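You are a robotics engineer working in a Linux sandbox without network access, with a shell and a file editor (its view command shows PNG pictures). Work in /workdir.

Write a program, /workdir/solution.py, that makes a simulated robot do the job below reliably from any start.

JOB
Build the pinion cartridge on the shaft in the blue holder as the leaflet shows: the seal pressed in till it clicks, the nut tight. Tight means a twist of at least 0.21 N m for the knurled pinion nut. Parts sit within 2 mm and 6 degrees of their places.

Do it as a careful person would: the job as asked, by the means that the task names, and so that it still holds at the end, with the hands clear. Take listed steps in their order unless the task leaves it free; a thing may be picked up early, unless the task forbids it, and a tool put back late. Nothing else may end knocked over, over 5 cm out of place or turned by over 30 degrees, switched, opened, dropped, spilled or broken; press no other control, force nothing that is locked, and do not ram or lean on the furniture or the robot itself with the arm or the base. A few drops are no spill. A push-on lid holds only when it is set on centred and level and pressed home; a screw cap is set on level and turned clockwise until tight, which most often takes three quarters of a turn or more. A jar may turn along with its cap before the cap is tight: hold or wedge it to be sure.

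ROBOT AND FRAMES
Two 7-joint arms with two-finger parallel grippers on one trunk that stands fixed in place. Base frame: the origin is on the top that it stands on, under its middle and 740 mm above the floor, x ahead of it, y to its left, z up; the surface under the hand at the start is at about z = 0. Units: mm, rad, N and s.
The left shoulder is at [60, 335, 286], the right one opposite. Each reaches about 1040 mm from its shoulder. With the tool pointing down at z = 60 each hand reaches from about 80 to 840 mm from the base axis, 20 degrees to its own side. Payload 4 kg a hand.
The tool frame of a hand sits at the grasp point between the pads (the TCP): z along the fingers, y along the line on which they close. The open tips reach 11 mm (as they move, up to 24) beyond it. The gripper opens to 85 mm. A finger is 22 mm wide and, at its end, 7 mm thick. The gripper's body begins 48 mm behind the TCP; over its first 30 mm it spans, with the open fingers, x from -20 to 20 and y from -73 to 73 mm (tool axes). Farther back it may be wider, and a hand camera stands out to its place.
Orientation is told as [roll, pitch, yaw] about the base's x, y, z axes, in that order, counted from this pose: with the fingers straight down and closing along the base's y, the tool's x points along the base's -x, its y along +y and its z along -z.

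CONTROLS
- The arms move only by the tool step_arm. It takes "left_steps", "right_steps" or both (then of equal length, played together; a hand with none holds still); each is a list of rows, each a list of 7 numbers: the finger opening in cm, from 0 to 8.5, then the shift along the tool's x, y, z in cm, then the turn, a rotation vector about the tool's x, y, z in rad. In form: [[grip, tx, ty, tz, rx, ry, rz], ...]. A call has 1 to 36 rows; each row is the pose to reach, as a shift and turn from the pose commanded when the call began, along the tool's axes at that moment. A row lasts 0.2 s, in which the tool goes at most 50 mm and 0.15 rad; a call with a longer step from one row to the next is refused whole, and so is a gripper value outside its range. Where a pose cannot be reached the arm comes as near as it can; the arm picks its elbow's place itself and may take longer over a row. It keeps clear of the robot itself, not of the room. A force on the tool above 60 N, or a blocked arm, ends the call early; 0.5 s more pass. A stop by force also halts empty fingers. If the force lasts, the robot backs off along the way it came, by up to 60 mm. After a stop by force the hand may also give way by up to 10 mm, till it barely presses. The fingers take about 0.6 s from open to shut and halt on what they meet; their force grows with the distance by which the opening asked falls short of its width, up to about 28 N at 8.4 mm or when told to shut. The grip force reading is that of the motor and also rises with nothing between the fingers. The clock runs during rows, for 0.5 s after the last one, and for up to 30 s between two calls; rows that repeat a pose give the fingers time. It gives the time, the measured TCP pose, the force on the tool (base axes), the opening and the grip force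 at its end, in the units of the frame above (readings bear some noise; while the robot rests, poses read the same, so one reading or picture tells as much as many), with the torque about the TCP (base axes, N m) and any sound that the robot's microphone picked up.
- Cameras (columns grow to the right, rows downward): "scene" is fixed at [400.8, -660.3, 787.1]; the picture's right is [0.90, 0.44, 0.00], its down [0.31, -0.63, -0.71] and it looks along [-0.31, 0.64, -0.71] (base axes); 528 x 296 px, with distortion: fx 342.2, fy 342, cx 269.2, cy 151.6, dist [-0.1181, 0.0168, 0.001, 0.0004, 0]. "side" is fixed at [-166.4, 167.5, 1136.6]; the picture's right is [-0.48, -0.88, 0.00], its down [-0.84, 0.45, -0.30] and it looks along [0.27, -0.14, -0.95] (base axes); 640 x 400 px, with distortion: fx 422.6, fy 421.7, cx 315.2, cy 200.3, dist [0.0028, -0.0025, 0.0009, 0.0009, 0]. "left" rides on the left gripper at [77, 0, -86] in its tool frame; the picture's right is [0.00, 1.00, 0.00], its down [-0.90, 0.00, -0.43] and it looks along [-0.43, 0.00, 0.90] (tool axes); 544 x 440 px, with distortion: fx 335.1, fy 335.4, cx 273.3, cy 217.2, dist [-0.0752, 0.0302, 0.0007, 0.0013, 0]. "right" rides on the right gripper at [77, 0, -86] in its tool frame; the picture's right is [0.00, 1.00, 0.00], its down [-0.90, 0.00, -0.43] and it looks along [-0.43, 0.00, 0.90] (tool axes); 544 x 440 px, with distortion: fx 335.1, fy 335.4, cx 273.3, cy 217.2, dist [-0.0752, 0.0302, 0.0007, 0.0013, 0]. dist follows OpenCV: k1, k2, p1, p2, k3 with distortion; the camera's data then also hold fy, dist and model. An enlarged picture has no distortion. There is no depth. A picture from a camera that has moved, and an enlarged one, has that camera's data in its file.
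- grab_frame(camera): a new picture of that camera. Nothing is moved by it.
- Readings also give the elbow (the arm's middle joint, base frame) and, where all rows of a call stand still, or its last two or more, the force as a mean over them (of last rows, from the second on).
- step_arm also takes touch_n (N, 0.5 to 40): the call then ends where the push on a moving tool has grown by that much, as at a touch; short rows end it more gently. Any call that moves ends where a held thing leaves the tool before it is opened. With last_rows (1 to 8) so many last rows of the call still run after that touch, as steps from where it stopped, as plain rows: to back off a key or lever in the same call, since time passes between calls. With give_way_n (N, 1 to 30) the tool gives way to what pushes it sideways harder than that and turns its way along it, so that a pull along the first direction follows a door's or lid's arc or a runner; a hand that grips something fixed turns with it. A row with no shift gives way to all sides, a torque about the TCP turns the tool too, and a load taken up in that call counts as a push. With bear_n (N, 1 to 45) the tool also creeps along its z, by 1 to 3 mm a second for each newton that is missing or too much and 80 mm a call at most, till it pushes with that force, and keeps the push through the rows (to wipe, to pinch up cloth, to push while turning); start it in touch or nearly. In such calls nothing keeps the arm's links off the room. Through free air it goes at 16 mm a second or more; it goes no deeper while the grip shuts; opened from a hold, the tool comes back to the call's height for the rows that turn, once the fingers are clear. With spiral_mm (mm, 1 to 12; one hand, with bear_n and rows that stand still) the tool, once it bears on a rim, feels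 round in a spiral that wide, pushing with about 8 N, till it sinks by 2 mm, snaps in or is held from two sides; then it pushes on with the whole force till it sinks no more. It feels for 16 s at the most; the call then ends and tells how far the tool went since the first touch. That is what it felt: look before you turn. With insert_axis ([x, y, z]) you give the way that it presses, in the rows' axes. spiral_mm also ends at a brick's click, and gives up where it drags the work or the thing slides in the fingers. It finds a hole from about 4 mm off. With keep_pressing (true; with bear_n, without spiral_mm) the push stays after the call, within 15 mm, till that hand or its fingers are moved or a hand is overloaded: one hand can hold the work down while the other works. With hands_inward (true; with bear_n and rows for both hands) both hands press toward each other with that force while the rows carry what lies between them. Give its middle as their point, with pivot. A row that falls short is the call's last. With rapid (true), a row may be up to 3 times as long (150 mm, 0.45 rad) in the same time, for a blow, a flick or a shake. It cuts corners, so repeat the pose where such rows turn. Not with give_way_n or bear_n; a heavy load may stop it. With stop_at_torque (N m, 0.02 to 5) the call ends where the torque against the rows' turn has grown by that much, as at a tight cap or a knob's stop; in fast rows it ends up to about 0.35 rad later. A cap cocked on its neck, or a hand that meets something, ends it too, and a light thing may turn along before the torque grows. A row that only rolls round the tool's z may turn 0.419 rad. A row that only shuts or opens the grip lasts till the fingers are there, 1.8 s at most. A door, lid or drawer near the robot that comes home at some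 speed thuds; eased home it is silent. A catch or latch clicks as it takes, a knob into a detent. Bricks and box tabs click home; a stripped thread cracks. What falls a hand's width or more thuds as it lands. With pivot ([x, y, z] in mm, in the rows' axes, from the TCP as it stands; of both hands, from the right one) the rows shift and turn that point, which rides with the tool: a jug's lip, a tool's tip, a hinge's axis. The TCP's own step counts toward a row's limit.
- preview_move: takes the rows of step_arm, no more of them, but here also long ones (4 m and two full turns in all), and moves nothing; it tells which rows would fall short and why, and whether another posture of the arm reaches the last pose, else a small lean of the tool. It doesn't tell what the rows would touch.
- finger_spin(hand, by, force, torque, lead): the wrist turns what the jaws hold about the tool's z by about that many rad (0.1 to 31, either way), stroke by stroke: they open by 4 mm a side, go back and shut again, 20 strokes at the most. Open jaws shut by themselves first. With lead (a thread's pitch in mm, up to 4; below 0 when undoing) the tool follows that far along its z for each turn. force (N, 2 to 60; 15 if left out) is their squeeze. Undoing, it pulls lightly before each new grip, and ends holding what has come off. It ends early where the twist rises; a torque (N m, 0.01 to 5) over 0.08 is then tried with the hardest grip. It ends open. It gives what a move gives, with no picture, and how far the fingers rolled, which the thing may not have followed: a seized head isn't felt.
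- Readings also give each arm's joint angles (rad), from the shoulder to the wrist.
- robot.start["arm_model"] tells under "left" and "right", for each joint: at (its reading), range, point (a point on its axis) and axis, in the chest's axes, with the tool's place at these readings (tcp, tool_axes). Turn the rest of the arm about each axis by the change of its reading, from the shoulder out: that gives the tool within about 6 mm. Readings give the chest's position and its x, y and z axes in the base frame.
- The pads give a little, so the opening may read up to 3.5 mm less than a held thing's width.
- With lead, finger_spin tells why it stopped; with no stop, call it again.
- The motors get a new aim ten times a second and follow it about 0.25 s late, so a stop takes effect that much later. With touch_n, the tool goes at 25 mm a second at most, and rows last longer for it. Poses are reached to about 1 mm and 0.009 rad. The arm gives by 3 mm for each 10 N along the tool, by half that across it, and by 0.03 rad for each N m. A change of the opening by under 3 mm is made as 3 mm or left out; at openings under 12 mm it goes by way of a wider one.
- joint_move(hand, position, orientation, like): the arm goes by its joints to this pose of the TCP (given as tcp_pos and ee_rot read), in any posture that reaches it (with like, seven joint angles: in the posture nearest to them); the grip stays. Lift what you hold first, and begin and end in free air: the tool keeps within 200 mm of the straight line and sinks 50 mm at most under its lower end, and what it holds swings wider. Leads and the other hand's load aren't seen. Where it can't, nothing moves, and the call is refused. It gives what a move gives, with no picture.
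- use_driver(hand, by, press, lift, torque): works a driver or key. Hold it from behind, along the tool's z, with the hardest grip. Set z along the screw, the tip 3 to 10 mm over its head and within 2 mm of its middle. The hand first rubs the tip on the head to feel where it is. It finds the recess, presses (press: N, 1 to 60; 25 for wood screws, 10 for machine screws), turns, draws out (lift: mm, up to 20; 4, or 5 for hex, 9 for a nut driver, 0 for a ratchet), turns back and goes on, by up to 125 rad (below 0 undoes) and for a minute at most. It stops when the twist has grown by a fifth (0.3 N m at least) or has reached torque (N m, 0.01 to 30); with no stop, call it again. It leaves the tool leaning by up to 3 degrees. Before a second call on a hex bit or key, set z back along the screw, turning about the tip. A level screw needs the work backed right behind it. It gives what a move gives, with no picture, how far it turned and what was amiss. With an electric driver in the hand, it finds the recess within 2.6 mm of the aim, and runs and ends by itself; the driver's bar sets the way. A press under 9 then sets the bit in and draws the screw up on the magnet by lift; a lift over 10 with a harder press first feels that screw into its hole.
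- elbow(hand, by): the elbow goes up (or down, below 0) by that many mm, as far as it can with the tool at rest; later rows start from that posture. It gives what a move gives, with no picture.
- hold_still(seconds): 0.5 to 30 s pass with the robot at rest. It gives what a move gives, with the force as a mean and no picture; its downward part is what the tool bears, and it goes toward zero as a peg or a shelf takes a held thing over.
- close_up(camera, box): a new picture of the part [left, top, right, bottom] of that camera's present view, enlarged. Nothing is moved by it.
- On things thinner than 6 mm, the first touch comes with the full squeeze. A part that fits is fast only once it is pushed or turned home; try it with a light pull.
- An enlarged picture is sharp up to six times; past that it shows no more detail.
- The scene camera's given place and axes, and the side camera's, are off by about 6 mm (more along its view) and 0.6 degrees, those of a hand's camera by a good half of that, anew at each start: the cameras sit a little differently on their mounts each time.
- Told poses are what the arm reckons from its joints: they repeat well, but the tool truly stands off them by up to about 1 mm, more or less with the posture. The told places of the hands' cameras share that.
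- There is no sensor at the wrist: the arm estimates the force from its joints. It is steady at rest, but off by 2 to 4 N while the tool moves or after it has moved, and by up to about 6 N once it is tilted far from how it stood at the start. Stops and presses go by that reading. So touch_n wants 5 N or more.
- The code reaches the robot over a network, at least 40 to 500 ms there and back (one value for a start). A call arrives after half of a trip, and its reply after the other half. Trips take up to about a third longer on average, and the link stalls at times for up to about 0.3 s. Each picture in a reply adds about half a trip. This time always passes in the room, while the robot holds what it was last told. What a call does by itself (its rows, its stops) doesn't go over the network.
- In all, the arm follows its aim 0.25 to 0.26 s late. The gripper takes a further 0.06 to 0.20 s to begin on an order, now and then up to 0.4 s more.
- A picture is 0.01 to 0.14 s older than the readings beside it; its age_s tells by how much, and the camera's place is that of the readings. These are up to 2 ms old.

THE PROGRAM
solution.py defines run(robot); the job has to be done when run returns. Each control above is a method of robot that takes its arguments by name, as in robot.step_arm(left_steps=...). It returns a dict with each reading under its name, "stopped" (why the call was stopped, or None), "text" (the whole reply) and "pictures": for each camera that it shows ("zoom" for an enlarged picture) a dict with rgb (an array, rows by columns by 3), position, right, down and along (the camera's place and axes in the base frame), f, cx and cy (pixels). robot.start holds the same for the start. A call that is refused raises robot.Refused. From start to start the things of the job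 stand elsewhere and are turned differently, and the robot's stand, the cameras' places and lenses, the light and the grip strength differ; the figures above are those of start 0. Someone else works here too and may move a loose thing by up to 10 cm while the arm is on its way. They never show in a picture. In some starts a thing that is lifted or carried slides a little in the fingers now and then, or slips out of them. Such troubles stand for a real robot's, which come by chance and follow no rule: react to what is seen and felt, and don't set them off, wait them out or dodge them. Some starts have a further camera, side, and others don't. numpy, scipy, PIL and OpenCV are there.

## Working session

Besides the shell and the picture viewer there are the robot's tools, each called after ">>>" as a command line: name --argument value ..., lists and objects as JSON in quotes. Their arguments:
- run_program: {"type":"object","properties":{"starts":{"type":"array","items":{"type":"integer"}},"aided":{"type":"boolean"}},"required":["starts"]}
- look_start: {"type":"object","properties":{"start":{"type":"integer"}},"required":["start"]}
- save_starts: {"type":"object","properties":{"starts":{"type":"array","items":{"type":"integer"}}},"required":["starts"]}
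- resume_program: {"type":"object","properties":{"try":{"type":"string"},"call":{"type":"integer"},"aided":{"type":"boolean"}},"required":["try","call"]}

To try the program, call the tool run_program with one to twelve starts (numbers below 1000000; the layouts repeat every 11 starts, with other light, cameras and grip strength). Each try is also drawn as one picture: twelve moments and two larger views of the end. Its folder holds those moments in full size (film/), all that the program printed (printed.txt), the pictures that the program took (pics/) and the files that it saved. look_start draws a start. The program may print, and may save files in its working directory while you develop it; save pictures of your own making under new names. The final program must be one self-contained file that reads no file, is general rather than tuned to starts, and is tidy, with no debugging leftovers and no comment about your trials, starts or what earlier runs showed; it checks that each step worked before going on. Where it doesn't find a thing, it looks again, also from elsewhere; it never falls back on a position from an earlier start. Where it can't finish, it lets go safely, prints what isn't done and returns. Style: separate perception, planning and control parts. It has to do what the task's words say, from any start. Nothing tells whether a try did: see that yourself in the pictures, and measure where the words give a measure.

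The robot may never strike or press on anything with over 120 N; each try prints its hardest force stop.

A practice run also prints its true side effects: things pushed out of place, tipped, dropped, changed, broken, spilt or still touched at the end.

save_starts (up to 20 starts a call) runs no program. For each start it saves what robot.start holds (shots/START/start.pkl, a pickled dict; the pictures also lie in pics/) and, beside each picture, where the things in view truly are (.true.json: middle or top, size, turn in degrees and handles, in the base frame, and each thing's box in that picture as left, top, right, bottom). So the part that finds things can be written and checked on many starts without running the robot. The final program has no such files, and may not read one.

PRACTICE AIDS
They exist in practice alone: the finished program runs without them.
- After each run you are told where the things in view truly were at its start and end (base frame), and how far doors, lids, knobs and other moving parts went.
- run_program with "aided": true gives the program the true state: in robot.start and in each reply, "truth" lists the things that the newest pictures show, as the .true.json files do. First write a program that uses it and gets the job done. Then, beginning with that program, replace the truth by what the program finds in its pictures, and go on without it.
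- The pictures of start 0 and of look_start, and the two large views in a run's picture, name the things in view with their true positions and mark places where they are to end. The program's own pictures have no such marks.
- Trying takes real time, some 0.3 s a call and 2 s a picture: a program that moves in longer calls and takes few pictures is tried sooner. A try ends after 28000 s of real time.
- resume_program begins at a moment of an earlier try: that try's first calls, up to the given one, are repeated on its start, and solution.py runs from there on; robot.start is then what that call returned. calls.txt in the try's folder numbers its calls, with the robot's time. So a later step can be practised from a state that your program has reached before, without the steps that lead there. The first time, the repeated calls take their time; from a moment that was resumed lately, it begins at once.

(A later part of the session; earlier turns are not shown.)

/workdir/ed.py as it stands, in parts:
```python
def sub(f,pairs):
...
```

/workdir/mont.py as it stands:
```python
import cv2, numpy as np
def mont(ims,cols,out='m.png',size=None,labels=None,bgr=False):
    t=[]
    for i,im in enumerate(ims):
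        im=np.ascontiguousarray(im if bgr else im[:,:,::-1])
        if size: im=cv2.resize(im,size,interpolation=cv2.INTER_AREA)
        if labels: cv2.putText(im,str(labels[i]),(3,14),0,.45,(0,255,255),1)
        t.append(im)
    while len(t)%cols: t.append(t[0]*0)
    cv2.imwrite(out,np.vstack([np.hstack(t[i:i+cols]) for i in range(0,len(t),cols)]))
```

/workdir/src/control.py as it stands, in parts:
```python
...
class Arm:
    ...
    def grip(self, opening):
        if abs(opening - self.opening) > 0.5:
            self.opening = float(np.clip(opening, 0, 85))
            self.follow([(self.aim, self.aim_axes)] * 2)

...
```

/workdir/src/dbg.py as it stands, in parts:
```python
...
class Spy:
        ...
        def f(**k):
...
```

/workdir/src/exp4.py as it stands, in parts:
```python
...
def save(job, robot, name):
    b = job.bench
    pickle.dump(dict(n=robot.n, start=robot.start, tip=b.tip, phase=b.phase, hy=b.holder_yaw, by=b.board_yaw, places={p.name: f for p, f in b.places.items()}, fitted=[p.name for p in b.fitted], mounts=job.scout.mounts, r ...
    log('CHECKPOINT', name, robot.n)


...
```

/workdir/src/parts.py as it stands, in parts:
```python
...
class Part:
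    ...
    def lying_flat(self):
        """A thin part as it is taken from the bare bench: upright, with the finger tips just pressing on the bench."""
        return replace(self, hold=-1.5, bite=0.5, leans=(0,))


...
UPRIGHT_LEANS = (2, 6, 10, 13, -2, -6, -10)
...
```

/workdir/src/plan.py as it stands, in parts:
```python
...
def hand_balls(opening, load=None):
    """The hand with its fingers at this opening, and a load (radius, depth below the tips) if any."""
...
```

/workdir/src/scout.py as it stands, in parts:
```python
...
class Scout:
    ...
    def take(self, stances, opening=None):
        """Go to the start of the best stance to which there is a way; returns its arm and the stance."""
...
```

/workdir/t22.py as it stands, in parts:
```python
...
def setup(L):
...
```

```bash
cd /workdir && cat src/vision.py; cat t22.py t23.py t20.py ed.py fake2.py
```

```text
import cv2
from copy import copy
from scipy.optimize import least_squares
from scipy.ndimage import gaussian_filter1d
from parts import *
from plan import *

CAMERA_AXES = rot([0, -CAMERA_PITCH, 0]) @ np.array([[0., -1., 0.], [1., 0., 0.], [0., 0., 1.]])


def camera_pose(tcp, axes, mount):
    """Place and axes (right, down, along) of a hand's camera; mount holds its small shift and turn in the tool."""
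    return tcp + axes @ (CAMERA_PLACE + mount[:3]), axes @ rot(mount[3:]) @ CAMERA_AXES


def fit_mount(shots):
    """The camera's mount, the shaft's tip and how many shots agree, from (tcp, axes, seen) shots of the tip."""
    def misses(x):
        rows = []
        for tcp, axes, seen in shots:
            eye, camera = camera_pose(tcp, axes, x[:6])
            rows.append(((x[6:] - eye) @ camera - seen) / [0.2, 0.2, 0.5])
        return np.concatenate(rows + [x[:3] / 4, x[3:6] / 0.006, [(x[8] - SHAFT_TOP) / 0.2]])
    eye, camera = camera_pose(*shots[0][:2], np.zeros(6))
    found = least_squares(misses, [0] * 6 + list(eye + camera @ shots[0][2]), x_scale='jac')
    worst = np.abs(found.fun[:-7]).reshape(-1, 3).max(1)
    if worst.max() > 2.5 and len(shots) > 3:
        return fit_mount([shot for shot, miss in zip(shots, worst) if miss < worst.max()])
    return found.x[:6], found.x[6:], len(shots)


def circle(count):
    angles = (np.arange(count) + 0.5) * 2 * np.pi / count
    return np.stack([np.cos(angles), np.sin(angles), np.zeros(count)], 1)


def tilted(tilt):
    return rot([tilt[0], tilt[1], 0])


@dataclass
class Sighting:
    """A turned part as fitted to a picture: the middle of its foot, its tilt and how well its edges match."""
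    foot: np.ndarray
    tilt: np.ndarray
    match: float
    ring_match: np.ndarray

    @property
    def score(self):
        """Like match, but low as soon as one of the edges is missing."""
        return (self.match + self.ring_match.min()) / 2


class View:
    """A picture together with the pose of its camera in the base frame."""

    def __init__(self, picture, pose=None):
        self.lens = {key: picture.get(key) for key in ('f', 'fy', 'cx', 'cy', 'dist')}
        self.eye, self.axes = pose or (np.array(picture['position'], float),
                                       np.column_stack([picture[key] for key in ('right', 'down', 'along')]))
        self.rgb = np.asarray(picture['rgb'], np.float32)
        # The square root evens out the contrast of dark and bright parts.
        self.tone = np.sqrt((self.rgb + 6) / (np.percentile(self.rgb, 75) + 6)).astype(np.float32)

    def unsquashed(self, middle, squash):
        """The view in which a thing squashed about its middle has its own shape again."""
        view = copy(self)
        view.eye, view.axes = middle + np.linalg.solve(squash, self.eye - middle), squash.T @ self.axes
        return view

    def project(self, points):
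        x, y, z = np.moveaxis((points - self.eye) @ self.axes, -1, 0)
        z = np.maximum(z, 0.4 * np.hypot(x, y) + 1e-6)
        x, y, lens = x / z, y / z, self.lens
        if lens['dist'] is not None:
            k1, k2, p1, p2, k3 = lens['dist']
            rr = x * x + y * y
            radial = 1 + rr * (k1 + rr * (k2 + rr * k3))
            x, y = (x * radial + 2 * p1 * x * y + p2 * (rr + 2 * x * x),
                    y * radial + p1 * (rr + 2 * y * y) + 2 * p2 * x * y)
        return np.stack([lens['f'] * x + lens['cx'], (lens['fy'] or lens['f']) * y + lens['cy']], -1)

    def level(self, point, height):
        """Where the line of sight through a point has this height; a thing's direction is surer than its distance."""
        return self.eye + (point - self.eye) * (self.eye[2] - height) / (self.eye[2] - point[2])

    def inside(self, pixels, border=2):
        return ((pixels >= border) & (pixels < np.array(self.rgb.shape[1::-1]) - 1 - border)).all(-1)

    def scale(self, point):
        """Pixels to the mm at this point."""
        return self.lens['f'] / max((point - self.eye) @ self.axes[:, 2], 1.0)

    @staticmethod
    def sample(image, pixels):
        pixels = pixels.astype(np.float32)
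        flat = pixels.reshape(-1, pixels.shape[-2], 2)
        values = cv2.remap(image, flat, None, cv2.INTER_LINEAR, borderMode=cv2.BORDER_REPLICATE)
        return values.reshape(pixels.shape[:-1] + image.shape[2:])

    def plan(self, middle, half, pitch, image):
        """The picture laid onto a level square about middle; rows run along y, columns along x."""
        steps = np.arange(-round(half / pitch), round(half / pitch) + 1) * pitch
        pixels = self.project(middle + np.stack([*np.meshgrid(steps, steps), np.zeros((len(steps),) * 2)], -1))
        blur = 0.45 * max(self.scale(middle) * pitch, 1.2)
        return self.sample(cv2.GaussianBlur(image, (0, 0), blur), pixels), self.inside(pixels), steps


class RingSearch:
    """Scores every place on a level square by how well a part's circular edges fit the picture there."""

    def __init__(self, view, middle, half, pitch):
        self.view, self.middle, self.pitch, self.cache = view, middle, pitch, {}
        plan, seen, self.steps = view.plan(middle, half, pitch, view.tone)
        gx, gy = (cv2.Sobel(plan, cv2.CV_32F, dx, 1 - dx) / 8 for dx in (1, 0))
        xx, yy, xy = (gx * gx).mean(2), (gy * gy).mean(2), (gx * gy).mean(2)
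        weight = cv2.erode(seen.astype(np.float32), None) / (xx + yy + 0.02 ** 2)
        self.fields = (xx - yy) * weight, 2 * xy * weight

    def ring(self, radius):
        key = round(radius / self.pitch, 1)
        if key not in self.cache:
            y, x = np.mgrid[(slice(-int(key) - 2, int(key) + 3),) * 2]
            band = np.maximum(1 - np.abs(np.hypot(x, y) - key), 0)
            angle = 2 * np.arctan2(y, x)
            self.cache[key] = sum(
                cv2.filter2D(field, -1, (wave * band / band.sum()).astype(np.float32), borderType=cv2.BORDER_CONSTANT)
                for field, wave in zip(self.fields, (np.cos(angle), np.sin(angle))))
        return self.cache[key]

    def score(self, rings, height):
        """The score map for a part whose foot stands at this height."""
        eye, total = self.view.eye, 0
        nadir = (eye[:2] - self.middle[:2] - self.steps[0]) / self.pitch
        for radius, z in rings:
            grow = (eye[2] - self.middle[2]) / max(eye[2] - height - z, 20)
            warp = np.column_stack([grow * np.eye(2), nadir * (1 - grow)])
            total = total + cv2.warpAffine(self.ring(radius * grow), warp, self.fields[0].shape,
                                           flags=cv2.INTER_LINEAR | cv2.WARP_INVERSE_MAP)
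        return total / len(rings)

    def peaks(self, rings, height, count=1, within=np.inf):
        """The best places for the part's foot, each with its score."""
        score = self.score(rings, height)
        near = np.hypot(*np.meshgrid(self.steps, self.steps)) <= within
        rows, columns = np.nonzero((score >= cv2.dilate(score * near, np.ones((7, 7)))) & near)
        return [(score[rows[i], columns[i]], np.array([self.middle[0] + self.steps[columns[i]],
                                                       self.middle[1] + self.steps[rows[i]], height]))
                for i in np.argsort(-score[rows, columns])[:count]]


def fit_rings(view, rings, foot, tilt=(0, 0), rise=2.0, sway=0.001):
    """Refine a part's pose on its circular edges; rise (mm) and sway (rad) tell how far height and tilt are in doubt."""
    rings = np.asarray(rings, float)
    shape = rings[:, :1, None] * circle(72) + rings[:, 1:, None] * UP
    pivot = rings[:, 1].mean() * UP
    scale = view.scale(foot + pivot)
    image = cv2.GaussianBlur(view.tone, (0, 0), 0.7 if scale < 3 else 1.0)
    first = np.array([*(foot + tilted(tilt) @ pivot), *tilt], float)
    state, prior = first.copy(), np.diag(1 / np.array([50, 50, rise, sway, sway]) ** 2)
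    snug = max(0.2 * scale, 0.6)

    def pixels_at(s):
        return view.project((shape - pivot) @ tilted(s[3:]).T + s[:3])
    for window in snug * np.array([3.5, 2.5, 2, 1.5, 1.2, 1.2]):
        pixels = pixels_at(state)
        along = unit(np.roll(pixels, -1, 1) - np.roll(pixels, 1, 1) + 1e-9)
        normal = along[..., ::-1] * [1, -1]
        offsets = np.arange(-np.ceil(4 * window) - 2, np.ceil(4 * window) + 3) / 2
        lines = pixels[..., None, :] + offsets[:, None] * normal[..., None, :]
        sides = [view.sample(image, lines + side * along[..., None, :]) for side in (-1, 0, 1)]
        profile = sum(sides) / 3
        across = np.sqrt(((profile[..., 2:, :] - profile[..., :-2, :]) ** 2).mean(-1))
        skew = np.sqrt(((sides[2] - sides[0])[..., 1:-1, :] ** 2).mean(-1)) / 2
        before, here, after = across[..., :-2], across[..., 1:-1], across[..., 2:]
        crest = (here >= before) & (here > after) & (skew[..., 1:-1] < 0.5 * here)
        shift = offsets[2:-2] + 0.25 * (before - after) / np.minimum(before - 2 * here + after, -1e-9)
        merit = crest * here ** 2 / (here ** 2 + 0.012 ** 2) * view.inside(pixels)[..., None]
        best = (merit * np.sqrt(here) / (1 + (shift / window) ** 4)).argmax(-1)[..., None]
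        miss, merit = (np.take_along_axis(a, best, -1)[..., 0] for a in (shift, merit))
        miss = np.where(merit > 0, miss, 0)
        steps = np.diag([0.1, 0.1, 0.1, 0.002, 0.002])
        jac = np.stack([((pixels_at(state + s) - pixels) * normal).sum(-1).ravel() / s.sum() for s in steps], 1)
        weight = (merit / (1 + (miss / window) ** 2) ** 2).ravel() / (3 * snug ** 2)
        state += np.linalg.solve(jac.T * weight @ jac + prior, jac.T @ (weight * miss.ravel()) + prior @ (first - state))
    match = (merit * (np.abs(miss) < 1.5 * snug)).mean(1)
    return Sighting(state[:3] - tilted(state[3:]) @ pivot, state[3:], match.mean(), match)


def locate(view, rings, near, within, heights=(0,), **doubt):
    """The best fit of a part whose foot is within this distance of near, at one of these heights above it."""
    rings = np.asarray(rings, float)
    middle = near + rings[:, 1].max() * UP
    pitch = max(1 / view.scale(middle), 0.35, within / 150)
    search = RingSearch(view, middle, within + 1.2 * rings[:, 0].max() + 0.5 * np.ptp(rings[:, 1]) + 3, pitch)
    peaks = [peak for height in heights for peak in search.peaks(rings, near[2] + height, 2, within + np.ptp(heights))]
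    peaks.sort(key=lambda peak: -peak[0])
    fits = [fit_rings(view, rings, foot, **doubt) for _, foot in peaks[:3]]
    return max(fits, key=lambda fit: fit.match, default=Sighting(near, np.zeros(2), 0.0, np.zeros(len(rings))))


def sixfold_peak(score):
    """The angle, within a sixth of a turn, at which a score taken round a circle peaks, and its mean there."""
    folded = score.reshape(6, -1).mean(0)
    return (folded.argmax() + 0.5) * 2 * np.pi / len(score), folded.max()


def spline_phase(view, tip):
    """Where the shaft's splines point, from the bright ridges of their lead-ins."""
    radius, height = SPLINE_RIDGE
    points = np.append(tip[:2], height) + (radius + np.array([-0.5, 0, 0.5]))[:, None, None] * circle(720)
    tone = gaussian_filter1d(view.sample(view.tone, view.project(points)).mean((0, 2)), 2, mode='wrap')
    ridge = np.maximum(tone - np.maximum(np.roll(tone, 11), np.roll(tone, -11)), 0)
    return sixfold_peak(gaussian_filter1d(ridge / (ridge + 0.15), 3, mode='wrap'))


def hole_phase(view, part, sighting):
    """Where a part's bolt holes lie, from their outlines."""
    radius, height, size = part.holes
    turn, image = tilted(sighting.tilt), cv2.GaussianBlur(view.tone, (0, 0), 1.0)
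    middles = radius * circle(720)[:, None] + height * UP
    inner, outer = (view.sample(image, view.project((middles + r * circle(24)) @ turn.T + sighting.foot))
                    for r in (size - 0.35, size + 0.35))
    step = ((outer - inner) ** 2).mean(-1)
    return sixfold_peak((step / (step + 0.05 ** 2)).mean(1))


def tint_of(rgb):
    red, green, blue = np.moveaxis(rgb / (rgb.mean(-1, keepdims=True) + 12), -1, 0)
    glare = np.interp(rgb.mean(-1), [150, 220], [0, 0.2])
    return np.select([(blue - red > 0.45) & (blue - green > 0.2), green - np.maximum(red, blue) > 0.14,
                      red - green > 0.36, np.minimum(red, green) - blue > 0.36 - glare],
                     ['blue', 'green', 'red', 'brass'], 'grey')


def has_tints(view, part, sighting):
    """Whether the part's colours show where they should."""
    turn = tilted(sighting.tilt)
    return all((tint_of(view.sample(view.rgb, view.project((radius * circle(36) + z * UP) @ turn.T + sighting.foot)))
                == tint).mean() > 0.35 for radius, z, tint in part.tints)


def sight_on_shaft(view, part, seat):
    """The part as it lies on its seat or, failing that, hangs higher on the shaft; None where it does not show."""
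    for rises, least in (((0,), part.likeness), ((6, 12, 18, 24, 30), 0.6)):
        fits = [locate(view, part.rings, seat + rise * UP, 1.5, rise=2.5, sway=0.01) for rise in rises]
        log('on shaft', [(round(f.score, 2), np.round(f.foot - seat, 1).tolist()) for f in fits])  # dbg
        fits = [fit for fit in fits if fit.score > least and np.hypot(*(fit.foot - seat)[:2]) < 1.8
                and fit.foot[2] > seat[2] - 3.2 and has_tints(view, part, fit)]
        if fits:
            return max(fits, key=lambda fit: fit.score)
    return None


def find_holder(view):
    """The middle and the turn of the blue square plate, if all of it shows."""
    plan, seen, steps = view.plan(view.eye * [1, 1, 0] + 8 * UP, 500, 1.5, view.rgb)
    blue = cv2.morphologyEx(((tint_of(plan) == 'blue') & seen).astype(np.uint8), cv2.MORPH_OPEN, np.ones((3, 3)))
    blue = cv2.morphologyEx(blue, cv2.MORPH_CLOSE, np.ones((5, 5)))
    for outline in cv2.findContours(blue, cv2.RETR_EXTERNAL, cv2.CHAIN_APPROX_NONE)[0]:
        middle, sides, angle = cv2.minAreaRect(outline)
        filled = cv2.contourArea(cv2.convexHull(outline)) / (np.prod(sides) + 1)
        if np.abs(1.5 * np.array(sides) - HOLDER_SIDE).max() < 11 and filled > 0.8:
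            return view.eye[:2] + steps[0] + 1.5 * np.array(middle), np.radians(angle)
    return None


def candidates(view, parts):
    """Places in a wide picture where one of these parts may lie, the likeliest first."""
    ahead = view.eye - view.axes[:, 2] * (view.eye[2] - 12) / view.axes[2, 2]
    search = RingSearch(view, ahead, 0.9 * view.eye[2], 1.0)
    peaks = [peak for part in parts for peak in search.peaks(part.rings, part.shelf, 3) if peak[0] > 0.42]
    return [foot for _, foot in sorted(peaks, key=lambda peak: -peak[0])]


def recognise(view, near):
    """Which part most likely lies about here in an enlarged picture, where its foot is, and how sure that is."""
    guesses = []
    for part in LEAFLET_ORDER:
        fit = locate(view, part.rings, np.append(near[:2], part.shelf), 12, list({0.0, -part.shelf}), rise=6)
        score = (fit.match - 0.008 * abs(fit.foot[2] - part.shelf) - 0.3 * (fit.ring_match.min() < 0.3)
                 - 0.3 * (not has_tints(view, part, fit)))
        if score > 0.45: log('recognise', near, part.name, score, fit.ring_match, fit.foot[2])  # dbg
        guesses.append((part, view.level(fit.foot, part.shelf), score))
    return max(guesses, key=lambda guess: guess[2])
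import sys,pickle,time,json,glob; sys.path.insert(0,'src')
from tactics import *
NAMES = dict(zip(LEAFLET_ORDER, ['brass depth shim', 'large bearing cone', 'large bearing cup', 'black spacer sleeve', 'red bearing cage', 'small bearing cup', 'small bearing cone', 'black oil slinger', 'green oil seal', 'splined drive flange', 'pinion washer', 'knurled pinion nut']))
SH={9:(170,30),0:(180,-30),1:(180,-430),2:(120,-20),3:(170,30),4:(180,-330),5:(120,30),6:(120,30),8:(120,30),7:(170,-20),10:(170,-20)}
def setup(L):
    T={}
    for s in (L,L+11,L+22):
        for f in glob.glob(f'shots/{s}/pics/*.true.json'):
            for t in json.load(open(f))['things']: T.setdefault(t['name'],t)
    pl=Planner(pickle.load(open(f'shots/{L}/start.pkl','rb'))); b=Bench(pl); t=Tactics(pl,b)
    b.note_holder(np.array(T['pinion shaft']['centre'][:2] if 'pinion shaft' in T else SH[L],float),0.)
    for p,n in NAMES.items():
        if n in T: b.note(p,np.append(T[n]['centre'][:2],p.shelf))
    b.close_survey()
    return pl,b,t
if __name__=='__main__':
  for L in range(11):
    pl,b,t=setup(L); out=[]; t0=time.time()
    for p in LEAFLET_ORDER:
        if p not in b.places: out.append('?'); continue
        st=t.carry(p,b.places[p],{'left'}); tag=''
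        if not st:
            st,spot=t.relay(p,{'left'}); tag='R' if st else 'NONE'
            if st:
                s=min(t.carry(p,spot,{'left'}),key=pl.effort); tag+='(%s%d)'%(s.hand[0],round(np.degrees(s.lean)))
        if st:
            s=min(st,key=pl.effort); tag+='%s%d:%.1f'%(s.hand[0],round(np.degrees(s.lean)),s.cost)
        out.append(tag); b.forget(p); b.fitted.append(p); b.update()
    print(L,b.tip[:2],*out,'%.0fs'%(time.time()-t0))
from t22 import *
def why(pl,b,part,foot,hand,leans,yaws,rises):
    kin=pl.arms[hand]; shape=hand_balls(part.width+14)
    groups=dict(col=pl.fixed_posts,tower=pl.tower,loose=b.posts(without=part),rib=b.rib_posts())
    for lean in leans:
      for yaw in yaws:
        axes=tool_axes(np.radians(yaw),np.radians(lean)); tcp=foot+hold_offset(axes,np.radians(lean),part)+np.array(rises)[:,None]*UP
        n=len(rises)
        q=kin.seeds(tcp,np.array([axes]*n),np.zeros(n),np.zeros(n),np.zeros(n)); q,miss=kin.solve(q,tcp,axes,8)
        if miss.max()>0.5: continue
        c,r=pl.balls(hand,q,shape); out=[]
        for k,P in groups.items():
            g=post_gap(c[:,7:],P)-r[7:,None]; i=np.unravel_index(g.argmin(),g.shape); out.append((round(g.min()),k,int(i[1]+7),int(i[2])))
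        tot=pl.gap(hand,q,shape,np.vstack(list(groups.values()))).min()
        if tot>-6: print(hand,lean,yaw,'gap',round(tot),'slack',kin.slack(q).min().round(2),'q4',q[:,3].min().round(2),sorted(out)[:2])
if __name__=='__main__':
    pl,b,t=setup(1); p=LARGE_CONE; b.forget(SHIM)
    for h in HANDS: why(pl,b,p,b.places[p],h,(-36,-28,-20,-16,20,28,36),range(-180,180,10),(57,15,0))
import sys,pickle,time; sys.path.insert(0,'src')
from tactics import *
by={p.name:p for p in LEAFLET_ORDER}
def load(path):
    ck=pickle.load(open(path,'rb'))
    pl=Planner(ck['start']); b=Bench(pl); t=Tactics(pl,b)
    b.tip, b.phase, b.holder_yaw = ck['tip'], ck['phase'], ck['hy']
    b.places, b.first_places, b.last_places = ({by[n]: f for n, f in ck[k].items()} for k in ('places', 'first', 'last'))
    b.fitted = [by[n] for n in ck['fitted']]
    pl.room, pl.strip, pl.floor = ck['room'], ck['strip'], 0
    b.update()
    return pl,b,t,ck
if __name__=='__main__':
    pl,b,t,ck=load('runs/028_start111/ck_2.pk')
    print({p.name:f.round() for p,f in b.places.items()}, pl.room, pl.strip, ck['mounts'].keys())
    part=LARGE_CONE; foot=b.places[part]
    for h in HANDS:
        for l in (-20,-12,-8,-4,0,4,8,12,20,30,40):
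            s=t.on_bench(h,part,foot,np.radians([l])); 
            part2=part; object.__setattr__(part,'ledge',63)
            s2=t.on_shaft(h,part,ALL_YAWS,np.radians([l]))
            print(h,l,len(s),s and (round(s[0].cost,1),round(np.degrees(s[0].yaw))),len(s2),s2 and round(s2[0].cost,1))
def sub(f,pairs):
    t=open('/workdir/src/%s.py'%f).read()
    for a,b in pairs:
        if isinstance(a,tuple):
            i=t.index(a[0]); j=t.index(a[1],i) if a[1] else len(t)
            t=t[:i]+b+t[j:]
        else:
            assert t.count(a)==1,(f,a,t.count(a))
            t=t.replace(a,b)
    open('/workdir/src/%s.py'%f,'w').write(t)
"""Kinematic dry run with perception patched out."""
import sys, os, types, numpy as np, time
from fake import *
L=int(sys.argv[1]); r=Fake(L); T={t['name']:t for t in r.start['truth']}; os.makedirs('/tmp/fake',exist_ok=True); os.chdir('/tmp/fake'); os.system('rm -f *.pkl log.txt')
m=types.ModuleType('solution'); sys.modules['solution']=m; exec(compile(open('/workdir/solution.py').read(),'solution.py','exec'),m.__dict__)
m.locate=lambda view,rings,near,*a,**k: m.Sighting(np.array(near,float),np.zeros(2),1.0,np.ones(len(rings)))
m.holds=lambda *a: True
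m.hole_phase=lambda *a:(0.0,1)
m.spline_phase=lambda *a:(0.0,1)
def search(self,parts,views=0):
    b=self.bench
    if b.tip is None:
        b.note_holder(np.array(T['pinion shaft']['centre'][:2]),0.)
    for p in parts:
        if p not in b.places: b.note(p,np.array(T[m.NAMES[p]]['centre'][:2]+[p.shelf],float))
m.Scout.search=search
Fake.finger_spin=lambda s,**k: dict(s.r,stopped='twist',**{'fingers rolled':0.1})
old=Fake.step_arm
Fake.step_arm=lambda s,**k: dict(old(s,**k),heard='snap')
m.run(r)
```

```bash
cd /workdir && ls shots/1/pics runs | head -80; python3 t23.py | head -60; python3 - <<'E'
import sys; sys.path.insert(0,'.')
from t22 import *
pl,b,t=setup(1)
print(b.tip,{p.name:f.round().tolist() for p,f in b.places.items()})
E
```

```text
runs:
002_start0
003_start0
004_start0
005_start0
007_start0
008_start0
009_start0
010_start0
011_start0
012_start0
013_start0
014_start0
015_start0
016_start0
017_start0
018_start0
019_start0
020_start0
021_start0
022_start0
023_start0
024_start0
025_start0
026_start111
026_start113
026_start116
026_start118
027_start110
028_start111
028_start112
028_start113
028_start114
028_start115
028_start116
029_start112
030_start112
031_start112
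031_start116
031_start117
031_start120
032_start112
032_start116
033_start112
033_start116
033_start120
034_start111

shots/1/pics:
000_left.json
000_left.png
000_left.true.json
000_right.json
000_right.png
000_right.true.json
000_scene.json
000_scene.png
000_scene.true.json
000_side.json
000_side.png
000_side.true.json
left -36 -120 gap -3 slack 1.04 q4 1.48 [(-3, 'col', 32, 6), (1, 'loose', 22, 2)]
left -20 -180 gap -5 slack 0.49 q4 0.53 [(-5, 'tower', 26, 1), (7, 'col', 24, 6)]
left -20 -170 gap -6 slack 0.66 q4 0.7 [(-6, 'tower', 26, 1), (7, 'col', 24, 6)]
left -20 -160 gap -5 slack 0.8 q4 0.83 [(-5, 'tower', 26, 1), (7, 'col', 24, 6)]
left -20 -150 gap -3 slack 0.92 q4 0.95 [(-3, 'tower', 29, 7), (7, 'col', 35, 6)]
left -20 -140 gap -3 slack 1.02 q4 1.05 [(-3, 'tower', 29, 7), (3, 'col', 32, 6)]
left -20 -130 gap -5 slack 1.08 q4 1.14 [(-5, 'col', 32, 6), (-1, 'tower', 29, 7)]
left -16 -180 gap -4 slack 0.54 q4 0.58 [(-4, 'tower', 30, 5), (-1, 'col', 24, 6)]
left -16 -170 gap -6 slack 0.67 q4 0.7 [(-6, 'tower', 30, 7), (0, 'col', 24, 6)]
left -16 -160 gap -5 slack 0.78 q4 0.81 [(-5, 'tower', 26, 1), (1, 'col', 24, 6)]
left -16 -150 gap -4 slack 0.88 q4 0.91 [(-4, 'tower', 29, 7), (2, 'col', 24, 6)]
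left -16 -140 gap -4 slack 0.96 q4 0.99 [(-4, 'tower', 29, 7), (0, 'col', 32, 6)]
left 28 20 gap -5 slack 0.81 q4 0.86 [(-5, 'tower', 32, 1), (-2, 'col', 22, 6)]
left 28 30 gap -1 slack 0.97 q4 1.01 [(-1, 'tower', 36, 7), (1, 'col', 22, 6)]
left 28 40 gap -1 slack 1.11 q4 1.15 [(-1, 'tower', 36, 7), (4, 'col', 30, 6)]
left 28 50 gap 0 slack 1.19 q4 1.26 [(0, 'col', 26, 6), (0, 'tower', 36, 7)]
left 36 20 gap -5 slack 0.78 q4 0.86 [(-5, 'tower', 32, 1), (-4, 'loose', 24, 2)]
left 36 30 gap -4 slack 0.97 q4 1.06 [(-4, 'loose', 24, 2), (0, 'tower', 35, 7)]
left 36 40 gap -4 slack 1.13 q4 1.22 [(-4, 'loose', 24, 2), (0, 'tower', 36, 7)]
left 36 50 gap -4 slack 1.16 q4 1.36 [(-4, 'loose', 24, 2), (3, 'col', 30, 6)]
left 36 60 gap -3 slack 1.04 q4 1.48 [(-3, 'col', 26, 6), (2, 'loose', 24, 2)]
right -36 -120 gap -3 slack -0.04 q4 2.55 [(-3, 'col', 32, 6), (1, 'loose', 22, 2)]
right -36 150 gap -5 slack 0.09 q4 2.42 [(-5, 'tower', 26, 1), (11, 'loose', 31, 2)]
right -28 140 gap -3 slack -0.04 q4 2.54 [(-3, 'tower', 16, 14), (15, 'col', 29, 6)]
right -28 150 gap -3 slack -0.03 q4 2.53 [(-3, 'tower', 30, 5), (16, 'loose', 31, 2)]
right -20 -180 gap -5 slack -0.16 q4 2.63 [(-5, 'tower', 26, 1), (7, 'col', 24, 6)]
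right -20 -170 gap -6 slack -0.16 q4 2.64 [(-6, 'tower', 26, 1), (7, 'col', 24, 6)]
right -20 -160 gap -5 slack -0.18 q4 2.65 [(-5, 'tower', 26, 1), (7, 'col', 24, 6)]
right -20 -150 gap -3 slack -0.19 q4 2.66 [(-3, 'tower', 29, 7), (7, 'col', 35, 6)]
right -20 -140 gap -3 slack -0.22 q4 2.68 [(-3, 'tower', 29, 7), (3, 'col', 32, 6)]
right -20 -130 gap -5 slack -0.24 q4 2.71 [(-5, 'col', 32, 6), (-1, 'tower', 29, 7)]
right -20 130 gap -1 slack -0.19 q4 2.66 [(-1, 'tower', 21, 14), (8, 'col', 24, 6)]
right -20 140 gap 2 slack -0.17 q4 2.64 [(2, 'tower', 30, 5), (7, 'col', 24, 6)]
right -20 150 gap -3 slack -0.16 q4 2.63 [(-3, 'tower', 30, 5), (7, 'col', 24, 6)]
right -16 -180 gap -4 slack -0.22 q4 2.68 [(-4, 'tower', 30, 5), (-1, 'col', 24, 6)]
right -16 -170 gap -6 slack -0.23 q4 2.69 [(-6, 'tower', 30, 7), (0, 'col', 24, 6)]
right -16 -160 gap -5 slack -0.24 q4 2.7 [(-5, 'tower', 26, 1), (1, 'col', 24, 6)]
right -16 -150 gap -4 slack -0.26 q4 2.71 [(-4, 'tower', 29, 7), (2, 'col', 24, 6)]
right -16 -140 gap -4 slack -0.28 q4 2.73 [(-4, 'tower', 29, 7), (0, 'col', 32, 6)]
right -16 130 gap -2 slack -0.25 q4 2.71 [(-2, 'tower', 21, 14), (1, 'col', 24, 6)]
right -16 140 gap 0 slack -0.24 q4 2.7 [(0, 'col', 24, 6), (2, 'tower', 30, 5)]
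right -16 150 gap -3 slack -0.23 q4 2.69 [(-3, 'tower', 30, 5), (-1, 'col', 24, 6)]
right 28 -40 gap -3 slack -0.07 q4 2.54 [(-3, 'col', 22, 6), (-3, 'tower', 16, 14)]
right 28 -30 gap -6 slack -0.08 q4 2.53 [(-6, 'col', 22, 6), (-3, 'tower', 35, 5)]
right 28 20 gap -5 slack -0.07 q4 2.55 [(-5, 'tower', 32, 1), (-2, 'col', 22, 6)]
right 28 30 gap -1 slack -0.07 q4 2.56 [(-1, 'tower', 36, 7), (1, 'col', 22, 6)]
right 28 40 gap -1 slack -0.09 q4 2.59 [(-1, 'tower', 36, 7), (4, 'col', 30, 6)]
right 28 50 gap 0 slack -0.12 q4 2.61 [(0, 'col', 26, 6), (0, 'tower', 36, 7)]
right 36 -30 gap -5 slack -0.09 q4 2.42 [(-5, 'tower', 32, 1), (11, 'loose', 25, 2)]
right 36 20 gap -5 slack -0.08 q4 2.44 [(-5, 'tower', 32, 1), (-4, 'loose', 24, 2)]
right 36 30 gap -4 slack -0.07 q4 2.46 [(-4, 'loose', 24, 2), (0, 'tower', 35, 7)]
right 36 40 gap -4 slack -0.06 q4 2.49 [(-4, 'loose', 24, 2), (0, 'tower', 36, 7)]
right 36 50 gap -4 slack -0.04 q4 2.52 [(-4, 'loose', 24, 2), (3, 'col', 30, 6)]
right 36 60 gap -3 slack -0.05 q4 2.55 [(-3, 'col', 26, 6), (2, 'loose', 24, 2)]
[ 180. -430.  132.] {'brass shim': [33.0, -110.0, 15.0], 'large bearing cone': [146.0, -348.0, 0.0], 'large bearing cup': [232.0, -185.0, 0.0], 'spacer sleeve': [232.0, -91.0, 0.0], 'bearing cage': [251.0, -283.0, 0.0], 'small bearing cup': [211.0, -522.0, 0.0], 'small bearing cone': [124.0, -670.0, 0.0], 'oil slinger': [49.0, -170.0, 15.0], 'oil seal': [57.0, -519.0, 0.0], 'drive flange': [265.0, -608.0, 0.0], 'nut': [4.0, -652.0, 0.0]}
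```

```bash
cd /workdir && python3 - <<'E'
from PIL import Image
a=Image.open('shots/1/pics/000_scene.png').convert('RGB'); b=Image.open('shots/1/pics/000_side.png').convert('RGB')
W=Image.new('RGB',(1280,592+800)); W.paste(a.resize((1056,592),Image.LANCZOS),(0,0)); W.paste(b.resize((1280,800),Image.LANCZOS),(0,592)); W.save('m.png')
E
ls runs/034_start111 runs/034_start111/film runs/034_start111/pics| head -40; cat runs/034_start111/printed.txt | head -30; cat src/exp10.py
```

```text
runs/034_start111:
calls.txt
film
film.png
log.txt
printed.txt
solution.py

runs/034_start111/film:
00_0s.png
01_18s.png
02_41s.png
03_59s.png
04_84s.png
05_104s.png
06_139s.png
07_169s.png
08_213s.png
09_252s.png
10_313s.png
11_352s.png
def run(robot):
    robot = spy(robot)
    job = Job(robot)
    resume(job, robot, list(job.steps()))
    bench, part, pl = job.bench, LARGE_CONE, job.planner
    arm = job.arms['left']
    for key, v in dict(width=43, hold=4.5, bite=1.5).items():
        object.__setattr__(part, key, v)
    arm.grip(57)
    foot = bench.places[part]
    log('right', pl.posture['right'])
    arm.move(np.array([260., -380, 230]))
    col = pl.fixed_posts[-1:]
    for lean in (-30, -20, -12, 0, 12, 20, 30):
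        for yaw in range(-180, 180, 30):
            axes = tool_axes(np.radians(yaw), np.radians(lean))
            tcp = foot + hold_offset(axes, np.radians(lean), part)
            kin = pl.arms['left']
            q = kin.seeds(np.array([tcp] * 2), np.array([axes] * 2), np.zeros(2), np.zeros(2), np.array([0, 1]))
            q, miss = kin.solve(q, tcp, axes, 8)
            ok = (miss < 0.5) & (kin.slack(q) > 0.02)
            if not ok.any():
                continue
            q = q[ok][:1]
            c, r = pl.balls('left', q, hand_balls(57))
            g1 = post_gap(c[0], col)[:, 0] - r
            g2 = ball_gap(c[0], np.array([(*pl.arms['right'].shoulder, 58)]))[:, 0] - r
            if min(g1.min(), g2.min()) < -25:
                continue
            r = robot.r.preview_move(left_steps=arm.rows([(tcp + 200 * UP, axes), (tcp + 55 * UP, axes), (tcp, axes)]))
            log('P', lean, yaw, 'col', round(g1.min()), g1.argmin(), 'sh', round(g2.min()), g2.argmin(), r['text'][:330].replace('\n', ' '))ls: cannot access 'runs/034_start111/pics': No such file or directory
```

View /workdir/m.png

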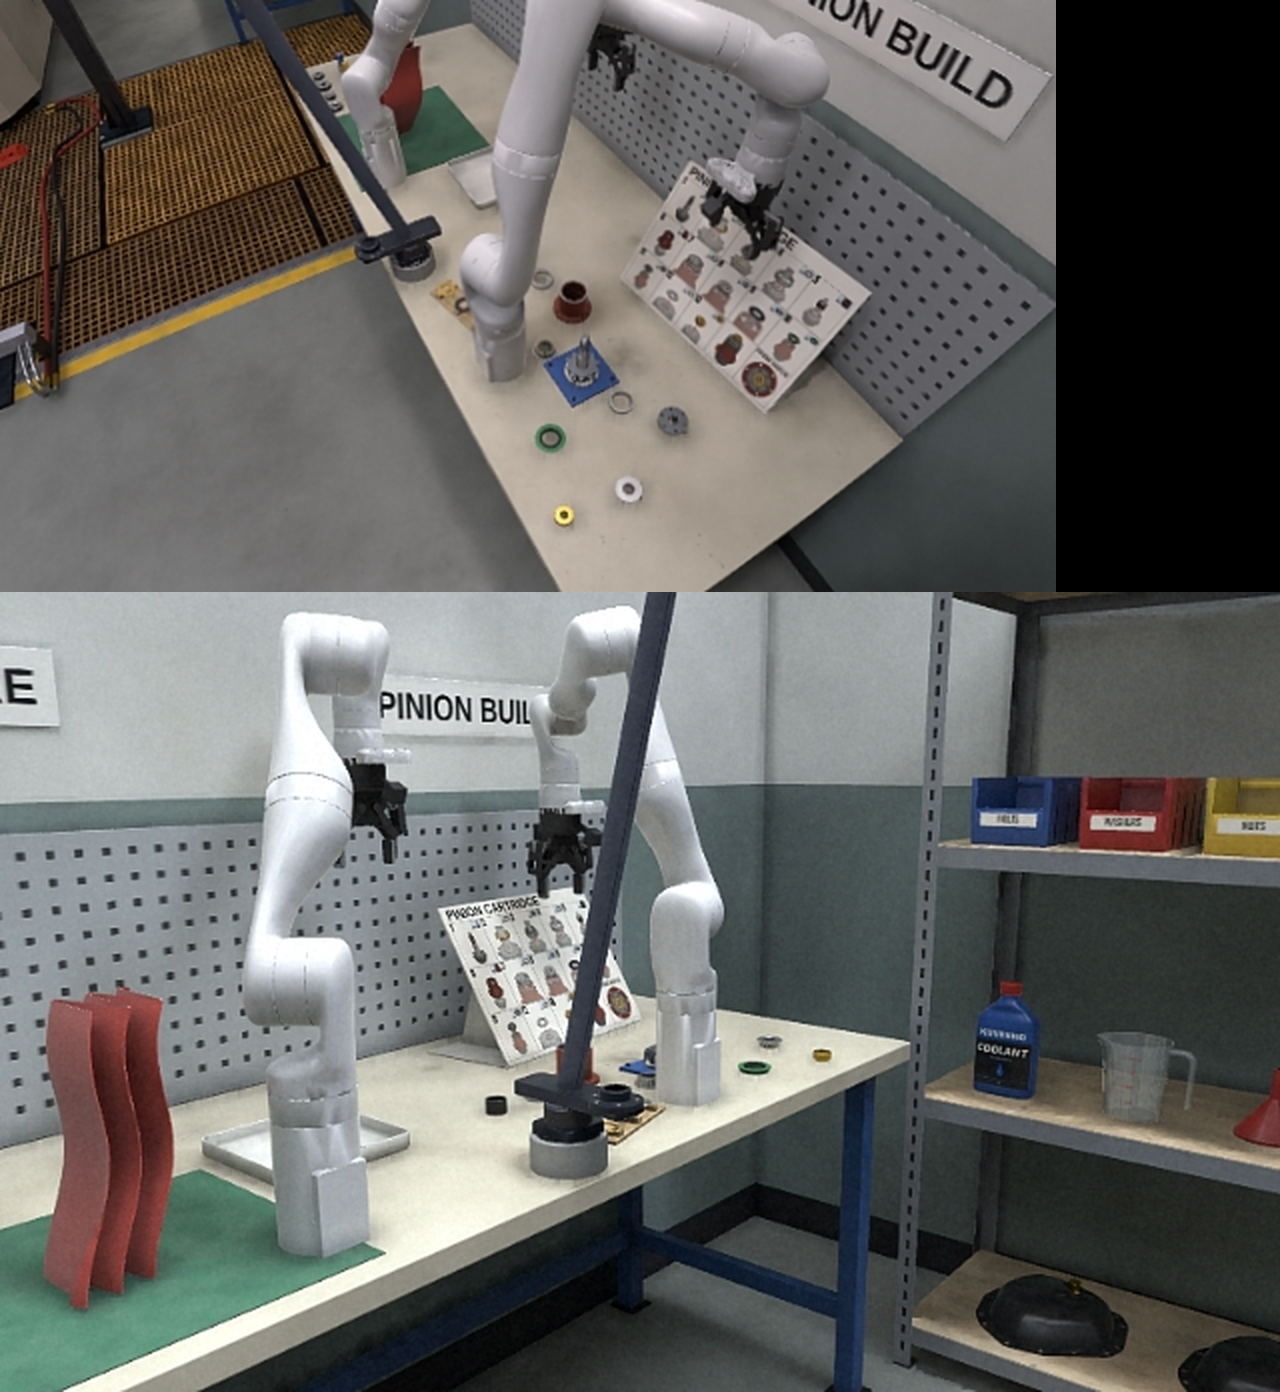

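```bash
cd /workdir && python3 - <<'E'
from ed import sub
sub('parts',[
("    squeeze: float = 18.0\n","    play: float = 14.0      # how much wider the fingers open to get round it\n    squeeze: float = 18.0\n"),
("    def lying_flat(self):","    @property\n    def opening(self):\n        return self.width + self.play\n\n    def lying_flat(self):"),
("UPRIGHT_LEANS = (2, 6, 10, 13, -2, -6, -10)","UPRIGHT_LEANS = (2, 6, 10, 13, 16, 20, -2, -6, -10)"),
("bite=1.2, leans=UPRIGHT_LEANS","bite=1.2, play=8, leans=UPRIGHT_LEANS"),
])
sub('tactics',[("hand_balls(part.width + 14)","hand_balls(part.opening)"),
("SHIFT_LEANS = np.radians([-28, -20, -10, 0, 10, 20, 30, 40])","SHIFT_LEANS = np.radians([-30, -25, -20, -10, 0, 10, 20, 25, 30, 40])")])
sub('control',[("self.grip(part.width + 14)","self.grip(part.opening)")])
sub('job',[("self.scout.take(stances, part.width + 14)","self.scout.take(stances, part.opening)")])
sub('bench',[("""            (sx * x, sy * y, r, 0, 14) for sx in (-1, 1) for sy in (-1, 1)
            for x, y, r in ((41, 41, 11), (36, 22, 15), (22, 36, 15))], float)""","""            (sx * x, sy * y, r, 0, top) for sx in (-1, 1) for sy in (-1, 1)
            for x, y, r, top in ((41, 41, 11, 12), (36, 22, 15, 9), (22, 36, 15, 9))], float)""")])
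E
sed -i 's/part.width+14/part.opening/' t23.py; python3 t23.py | grep left; python3 t22.py
```

```text
left -36 -120 gap -1 slack 1.04 q4 1.48 [(-1, 'col', 32, 6), (1, 'loose', 22, 2)]
left -28 -120 gap -5 slack 1.16 q4 1.35 [(-5, 'col', 32, 6), (3, 'loose', 22, 2)]
left -20 -180 gap -4 slack 0.49 q4 0.53 [(-4, 'tower', 26, 1), (7, 'col', 24, 6)]
left -20 -170 gap -5 slack 0.66 q4 0.7 [(-5, 'tower', 26, 1), (7, 'col', 24, 6)]
left -20 -160 gap -4 slack 0.8 q4 0.83 [(-4, 'tower', 26, 1), (7, 'col', 24, 6)]
left -20 -150 gap -1 slack 0.92 q4 0.95 [(-1, 'tower', 26, 1), (8, 'col', 24, 6)]
left -20 -140 gap 1 slack 1.02 q4 1.05 [(1, 'tower', 29, 7), (3, 'col', 32, 6)]
left -20 -130 gap -3 slack 1.08 q4 1.14 [(-3, 'col', 32, 6), (2, 'tower', 29, 7)]
left -20 170 gap -4 slack 0.26 q4 0.29 [(-4, 'tower', 30, 5), (7, 'col', 24, 6)]
left -16 -180 gap -3 slack 0.54 q4 0.58 [(-3, 'tower', 29, 5), (-1, 'col', 24, 6)]
left -16 -170 gap -4 slack 0.67 q4 0.7 [(-4, 'tower', 26, 1), (0, 'col', 24, 6)]
left -16 -160 gap -4 slack 0.78 q4 0.81 [(-4, 'tower', 26, 1), (1, 'col', 24, 6)]
left -16 -150 gap -2 slack 0.88 q4 0.91 [(-2, 'tower', 26, 1), (2, 'col', 24, 6)]
left -16 -140 gap 0 slack 0.96 q4 0.99 [(0, 'tower', 29, 7), (1, 'col', 32, 6)]
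left -16 -130 gap -5 slack 0.98 q4 1.06 [(-5, 'col', 32, 6), (1, 'tower', 29, 7)]
left -16 160 gap -4 slack 0.14 q4 0.18 [(-4, 'tower', 30, 5), (-1, 'col', 24, 6)]
left -16 170 gap -4 slack 0.38 q4 0.42 [(-4, 'tower', 30, 5), (-1, 'col', 24, 6)]
left 28 20 gap -4 slack 0.81 q4 0.86 [(-4, 'tower', 32, 1), (-2, 'col', 22, 6)]
left 28 30 gap 1 slack 0.97 q4 1.01 [(1, 'col', 22, 6), (1, 'tower', 32, 1)]
left 28 40 gap 3 slack 1.11 q4 1.15 [(3, 'tower', 36, 7), (5, 'col', 22, 6)]
left 28 50 gap 1 slack 1.19 q4 1.26 [(1, 'col', 26, 6), (4, 'tower', 36, 7)]
left 28 60 gap -5 slack 1.16 q4 1.35 [(-5, 'col', 26, 6), (7, 'tower', 36, 7)]
left 36 20 gap -4 slack 0.78 q4 0.86 [(-4, 'loose', 24, 2), (-3, 'tower', 32, 1)]
left 36 30 gap -4 slack 0.97 q4 1.06 [(-4, 'loose', 24, 2), (2, 'tower', 35, 7)]
left 36 40 gap -4 slack 1.13 q4 1.22 [(-4, 'loose', 24, 2), (5, 'tower', 36, 7)]
left 36 50 gap -4 slack 1.16 q4 1.36 [(-4, 'loose', 24, 2), (5, 'col', 30, 6)]
left 36 60 gap -1 slack 1.04 q4 1.48 [(-1, 'col', 26, 6), (2, 'loose', 24, 2)]
0 [180. -30.] r30:2.6 l2:2.9 l30:1.1 r30:1.0 l30:0.1 l30:1.3 l30:0.2 r30:1.2 l30:1.0 l30:0.2 r30:0.5 l30:0.3 19s
1 [ 180. -430.] l30:2.5 R(l13)l30:8.7 l30:0.7 l30:1.2 l30:0.2 r30:1.2 r30:0.8 l30:0.4 r30:1.1 r30:0.8 ? r30:0.9 15s
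2 [120. -20.] l30:2.5 l2:2.0 l30:0.5 l30:1.0 l30:0.1 r30:0.3 l30:1.1 l30:1.8 l30:0.7 r30:0.1 l30:0.5 l30:0.3 19s
3 [170.  30.] l30:2.4 l2:2.1 l30:0.9 l30:1.6 l30:0.2 r30:0.6 l30:0.8 l30:1.4 l30:0.9 r30:0.2 l30:0.5 l30:0.8 20s
4 [ 180. -330.] l30:2.0 l2:2.6 l30:0.7 l30:1.2 l30:0.2 l30:1.2 r30:1.9 l30:1.2 r34:3.4 l30:1.0 l30:0.5 r30:2.0 11s
5 [120.  30.] l30:2.0 l2:2.2 l30:1.8 l30:1.0 l30:0.2 l30:0.7 r30:0.2 l30:1.2 l30:0.6 r30:0.1 l30:0.5 r30:0.3 19s
6 [120.  30.] l30:2.6 l2:2.2 l30:0.6 l30:2.5 l30:0.1 l30:0.1 l30:1.6 l30:1.9 l30:0.7 l30:0.9 l30:0.6 r30:0.6 19s
7 [170. -20.] l30:2.2 l2:2.0 l30:0.6 l30:1.1 l30:0.1 r30:0.6 r30:0.5 l30:1.2 l30:0.1 l30:1.1 l30:0.6 l30:1.1 18s
8 [120.  30.] l30:2.5 l2:2.2 l30:0.6 l30:1.1 l30:0.1 l30:0.7 l30:1.4 l30:1.3 l30:0.1 r30:0.2 l30:0.8 l30:0.4 18s
9 [170.  30.] l30:2.7 l2:2.1 l30:1.1 l30:1.1 l30:0.3 l30:0.7 l30:1.4 l30:1.3 l30:0.6 r30:0.1 l30:0.5 l30:0.8 17s
10 [170. -20.] l30:2.2 l2:2.0 l30:0.6 l30:1.2 l30:0.1 l30:0.7 r30:0.4 l30:1.1 l30:0.1 r30:0.1 l30:0.5 l30:0.8 16s
```

```bash
cd /workdir && cat mr.py lg.py; ls runs/028_start111 | head; ls runs/028_start111/pics | head -30; grep -n "loose\|pick\|TROUBLE" runs/028_start111/log.txt | head -30
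```

```text
import re,sys,glob,pickle,os
from mont import *
def rundir(run):
    a,_,b=str(run).partition('_')
    return glob.glob('runs/%03d_start%s'%(int(a),b or '*'))[0]
def load_run(run):
    run=rundir(run)
    out={}
    num=lambda f:int(re.search(r'\d+',os.path.basename(f)).group())
    pics=sorted([g for g in glob.glob(run+'/pics/*.png') if num(g)>0],key=num); vs=sorted(glob.glob(run+'/v*.pkl'),key=num)
    for f,g in zip(vs[::-1],pics[::-1]):
        p=pickle.load(open(f,'rb')); p['rgb']=cv2.imread(g)[:,:,::-1].copy(); out[num(f)]=p
    out=dict(sorted(out.items()))
    return out
if __name__=='__main__':
    o=load_run(sys.argv[1]); pat=sys.argv[2] if len(sys.argv)>2 else ''
    import re
    o={n:p for n,p in o.items() if re.search(pat,'%d %s'%(n,p['tag']))}
    cols=int(sys.argv[3]) if len(sys.argv)>3 else 4; w=int(sys.argv[4]) if len(sys.argv)>4 else 408
    mont([p['rgb'] for p in o.values()],cols,size=(w,int(w*440/544)),labels=['%d %s'%(n,p['tag']) for n,p in o.items()])
import sys,re,glob
r,_,s=sys.argv[1].partition('_'); f=glob.glob('runs/%03d_start%s/log.txt'%(int(r),s or '*'))[0]; a=sys.argv[2] if len(sys.argv)>2 else ''; b=sys.argv[3] if len(sys.argv)>3 and sys.argv[3] else 'ZZZZ'; calls=len(sys.argv)>4
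on=False
for l in open(f):
    if not on and re.search(a,l): on=True
    elif on and re.search(b,l): break
    if on and (calls or not l.startswith('  ')) and not re.search('hold_still|close_up|grab_frame',l):
        l=re.sub(r'(\.\d\d\d)\d+',r'\1',l.rstrip()); l=re.sub(r'; the commanded pose.*?(\||$)','',l).replace('step_arm ','').replace(', ',',').replace('the force on the tool changed by as much as was asked','touch')
        print(l[:330])
calls.txt
ck_1.pk
ck_2.pk
film
film.png
log.txt
pics
printed.txt
solution.py
v004.pkl
000_left.json
000_left.png
000_right.json
000_right.png
000_scene.json
000_scene.png
000_side.json
000_side.png
005_left.json
005_left.png
006_zoom.json
006_zoom.png
007_zoom.json
007_zoom.png
008_zoom.json
008_zoom.png
009_zoom.json
009_zoom.png
016_left.json
016_left.png
017_zoom.json
017_zoom.png
018_zoom.json
018_zoom.png
019_zoom.json
019_zoom.png
021_zoom.json
021_zoom.png
026_right.json
026_right.png
91:pick left 0.255 0.524 1.456 [1.25, 0.66, 0.0, 1.93, -0.8, 0.77, 2.29]
93:   52 close_up {'camera': 'left', 'box': [194, 207, 358, 340]} sight_loose brass shim
95:loose [33.49, -110.58, 14.31] 0.986 [0.9900000095367432, 0.9800000190734863]
99:   56 close_up {'camera': 'left', 'box': [192, 215, 364, 355]} sight_loose brass shim
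101:loose [33.59, -110.52, 14.68] 0.974 [0.9800000190734863, 0.9700000286102295]
285:TROUBLE fit the brass shim it does not go down the shaft
295:pick left 0.255 0.524 1.459 [1.25, 0.66, 0.0, 1.94, -0.81, 0.76, 2.29]
297:   165 close_up {'camera': 'left', 'box': [194, 207, 357, 339]} sight_loose brass shim
299:loose [35.11, -110.83, 14.17] 0.98 [0.9900000095367432, 0.9800000190734863]
303:   169 close_up {'camera': 'left', 'box': [192, 215, 364, 354]} sight_loose brass shim
305:loose [34.7, -110.92, 14.71] 0.973 [0.9800000190734863, 0.9700000286102295]
350:TROUBLE fit the large bearing cone no arm can get there
353:TROUBLE fit the large bearing cone no arm can get there
356:TROUBLE fit the large bearing cone no arm can get there
359:TROUBLE fit the large bearing cone no arm can get there
362:TROUBLE fit the large bearing cone no arm can get there
365:TROUBLE fit the large bearing cone no arm can get there
368:TROUBLE fit the large bearing cone no arm can get there
371:TROUBLE fit the large bearing cone no arm can get there
```

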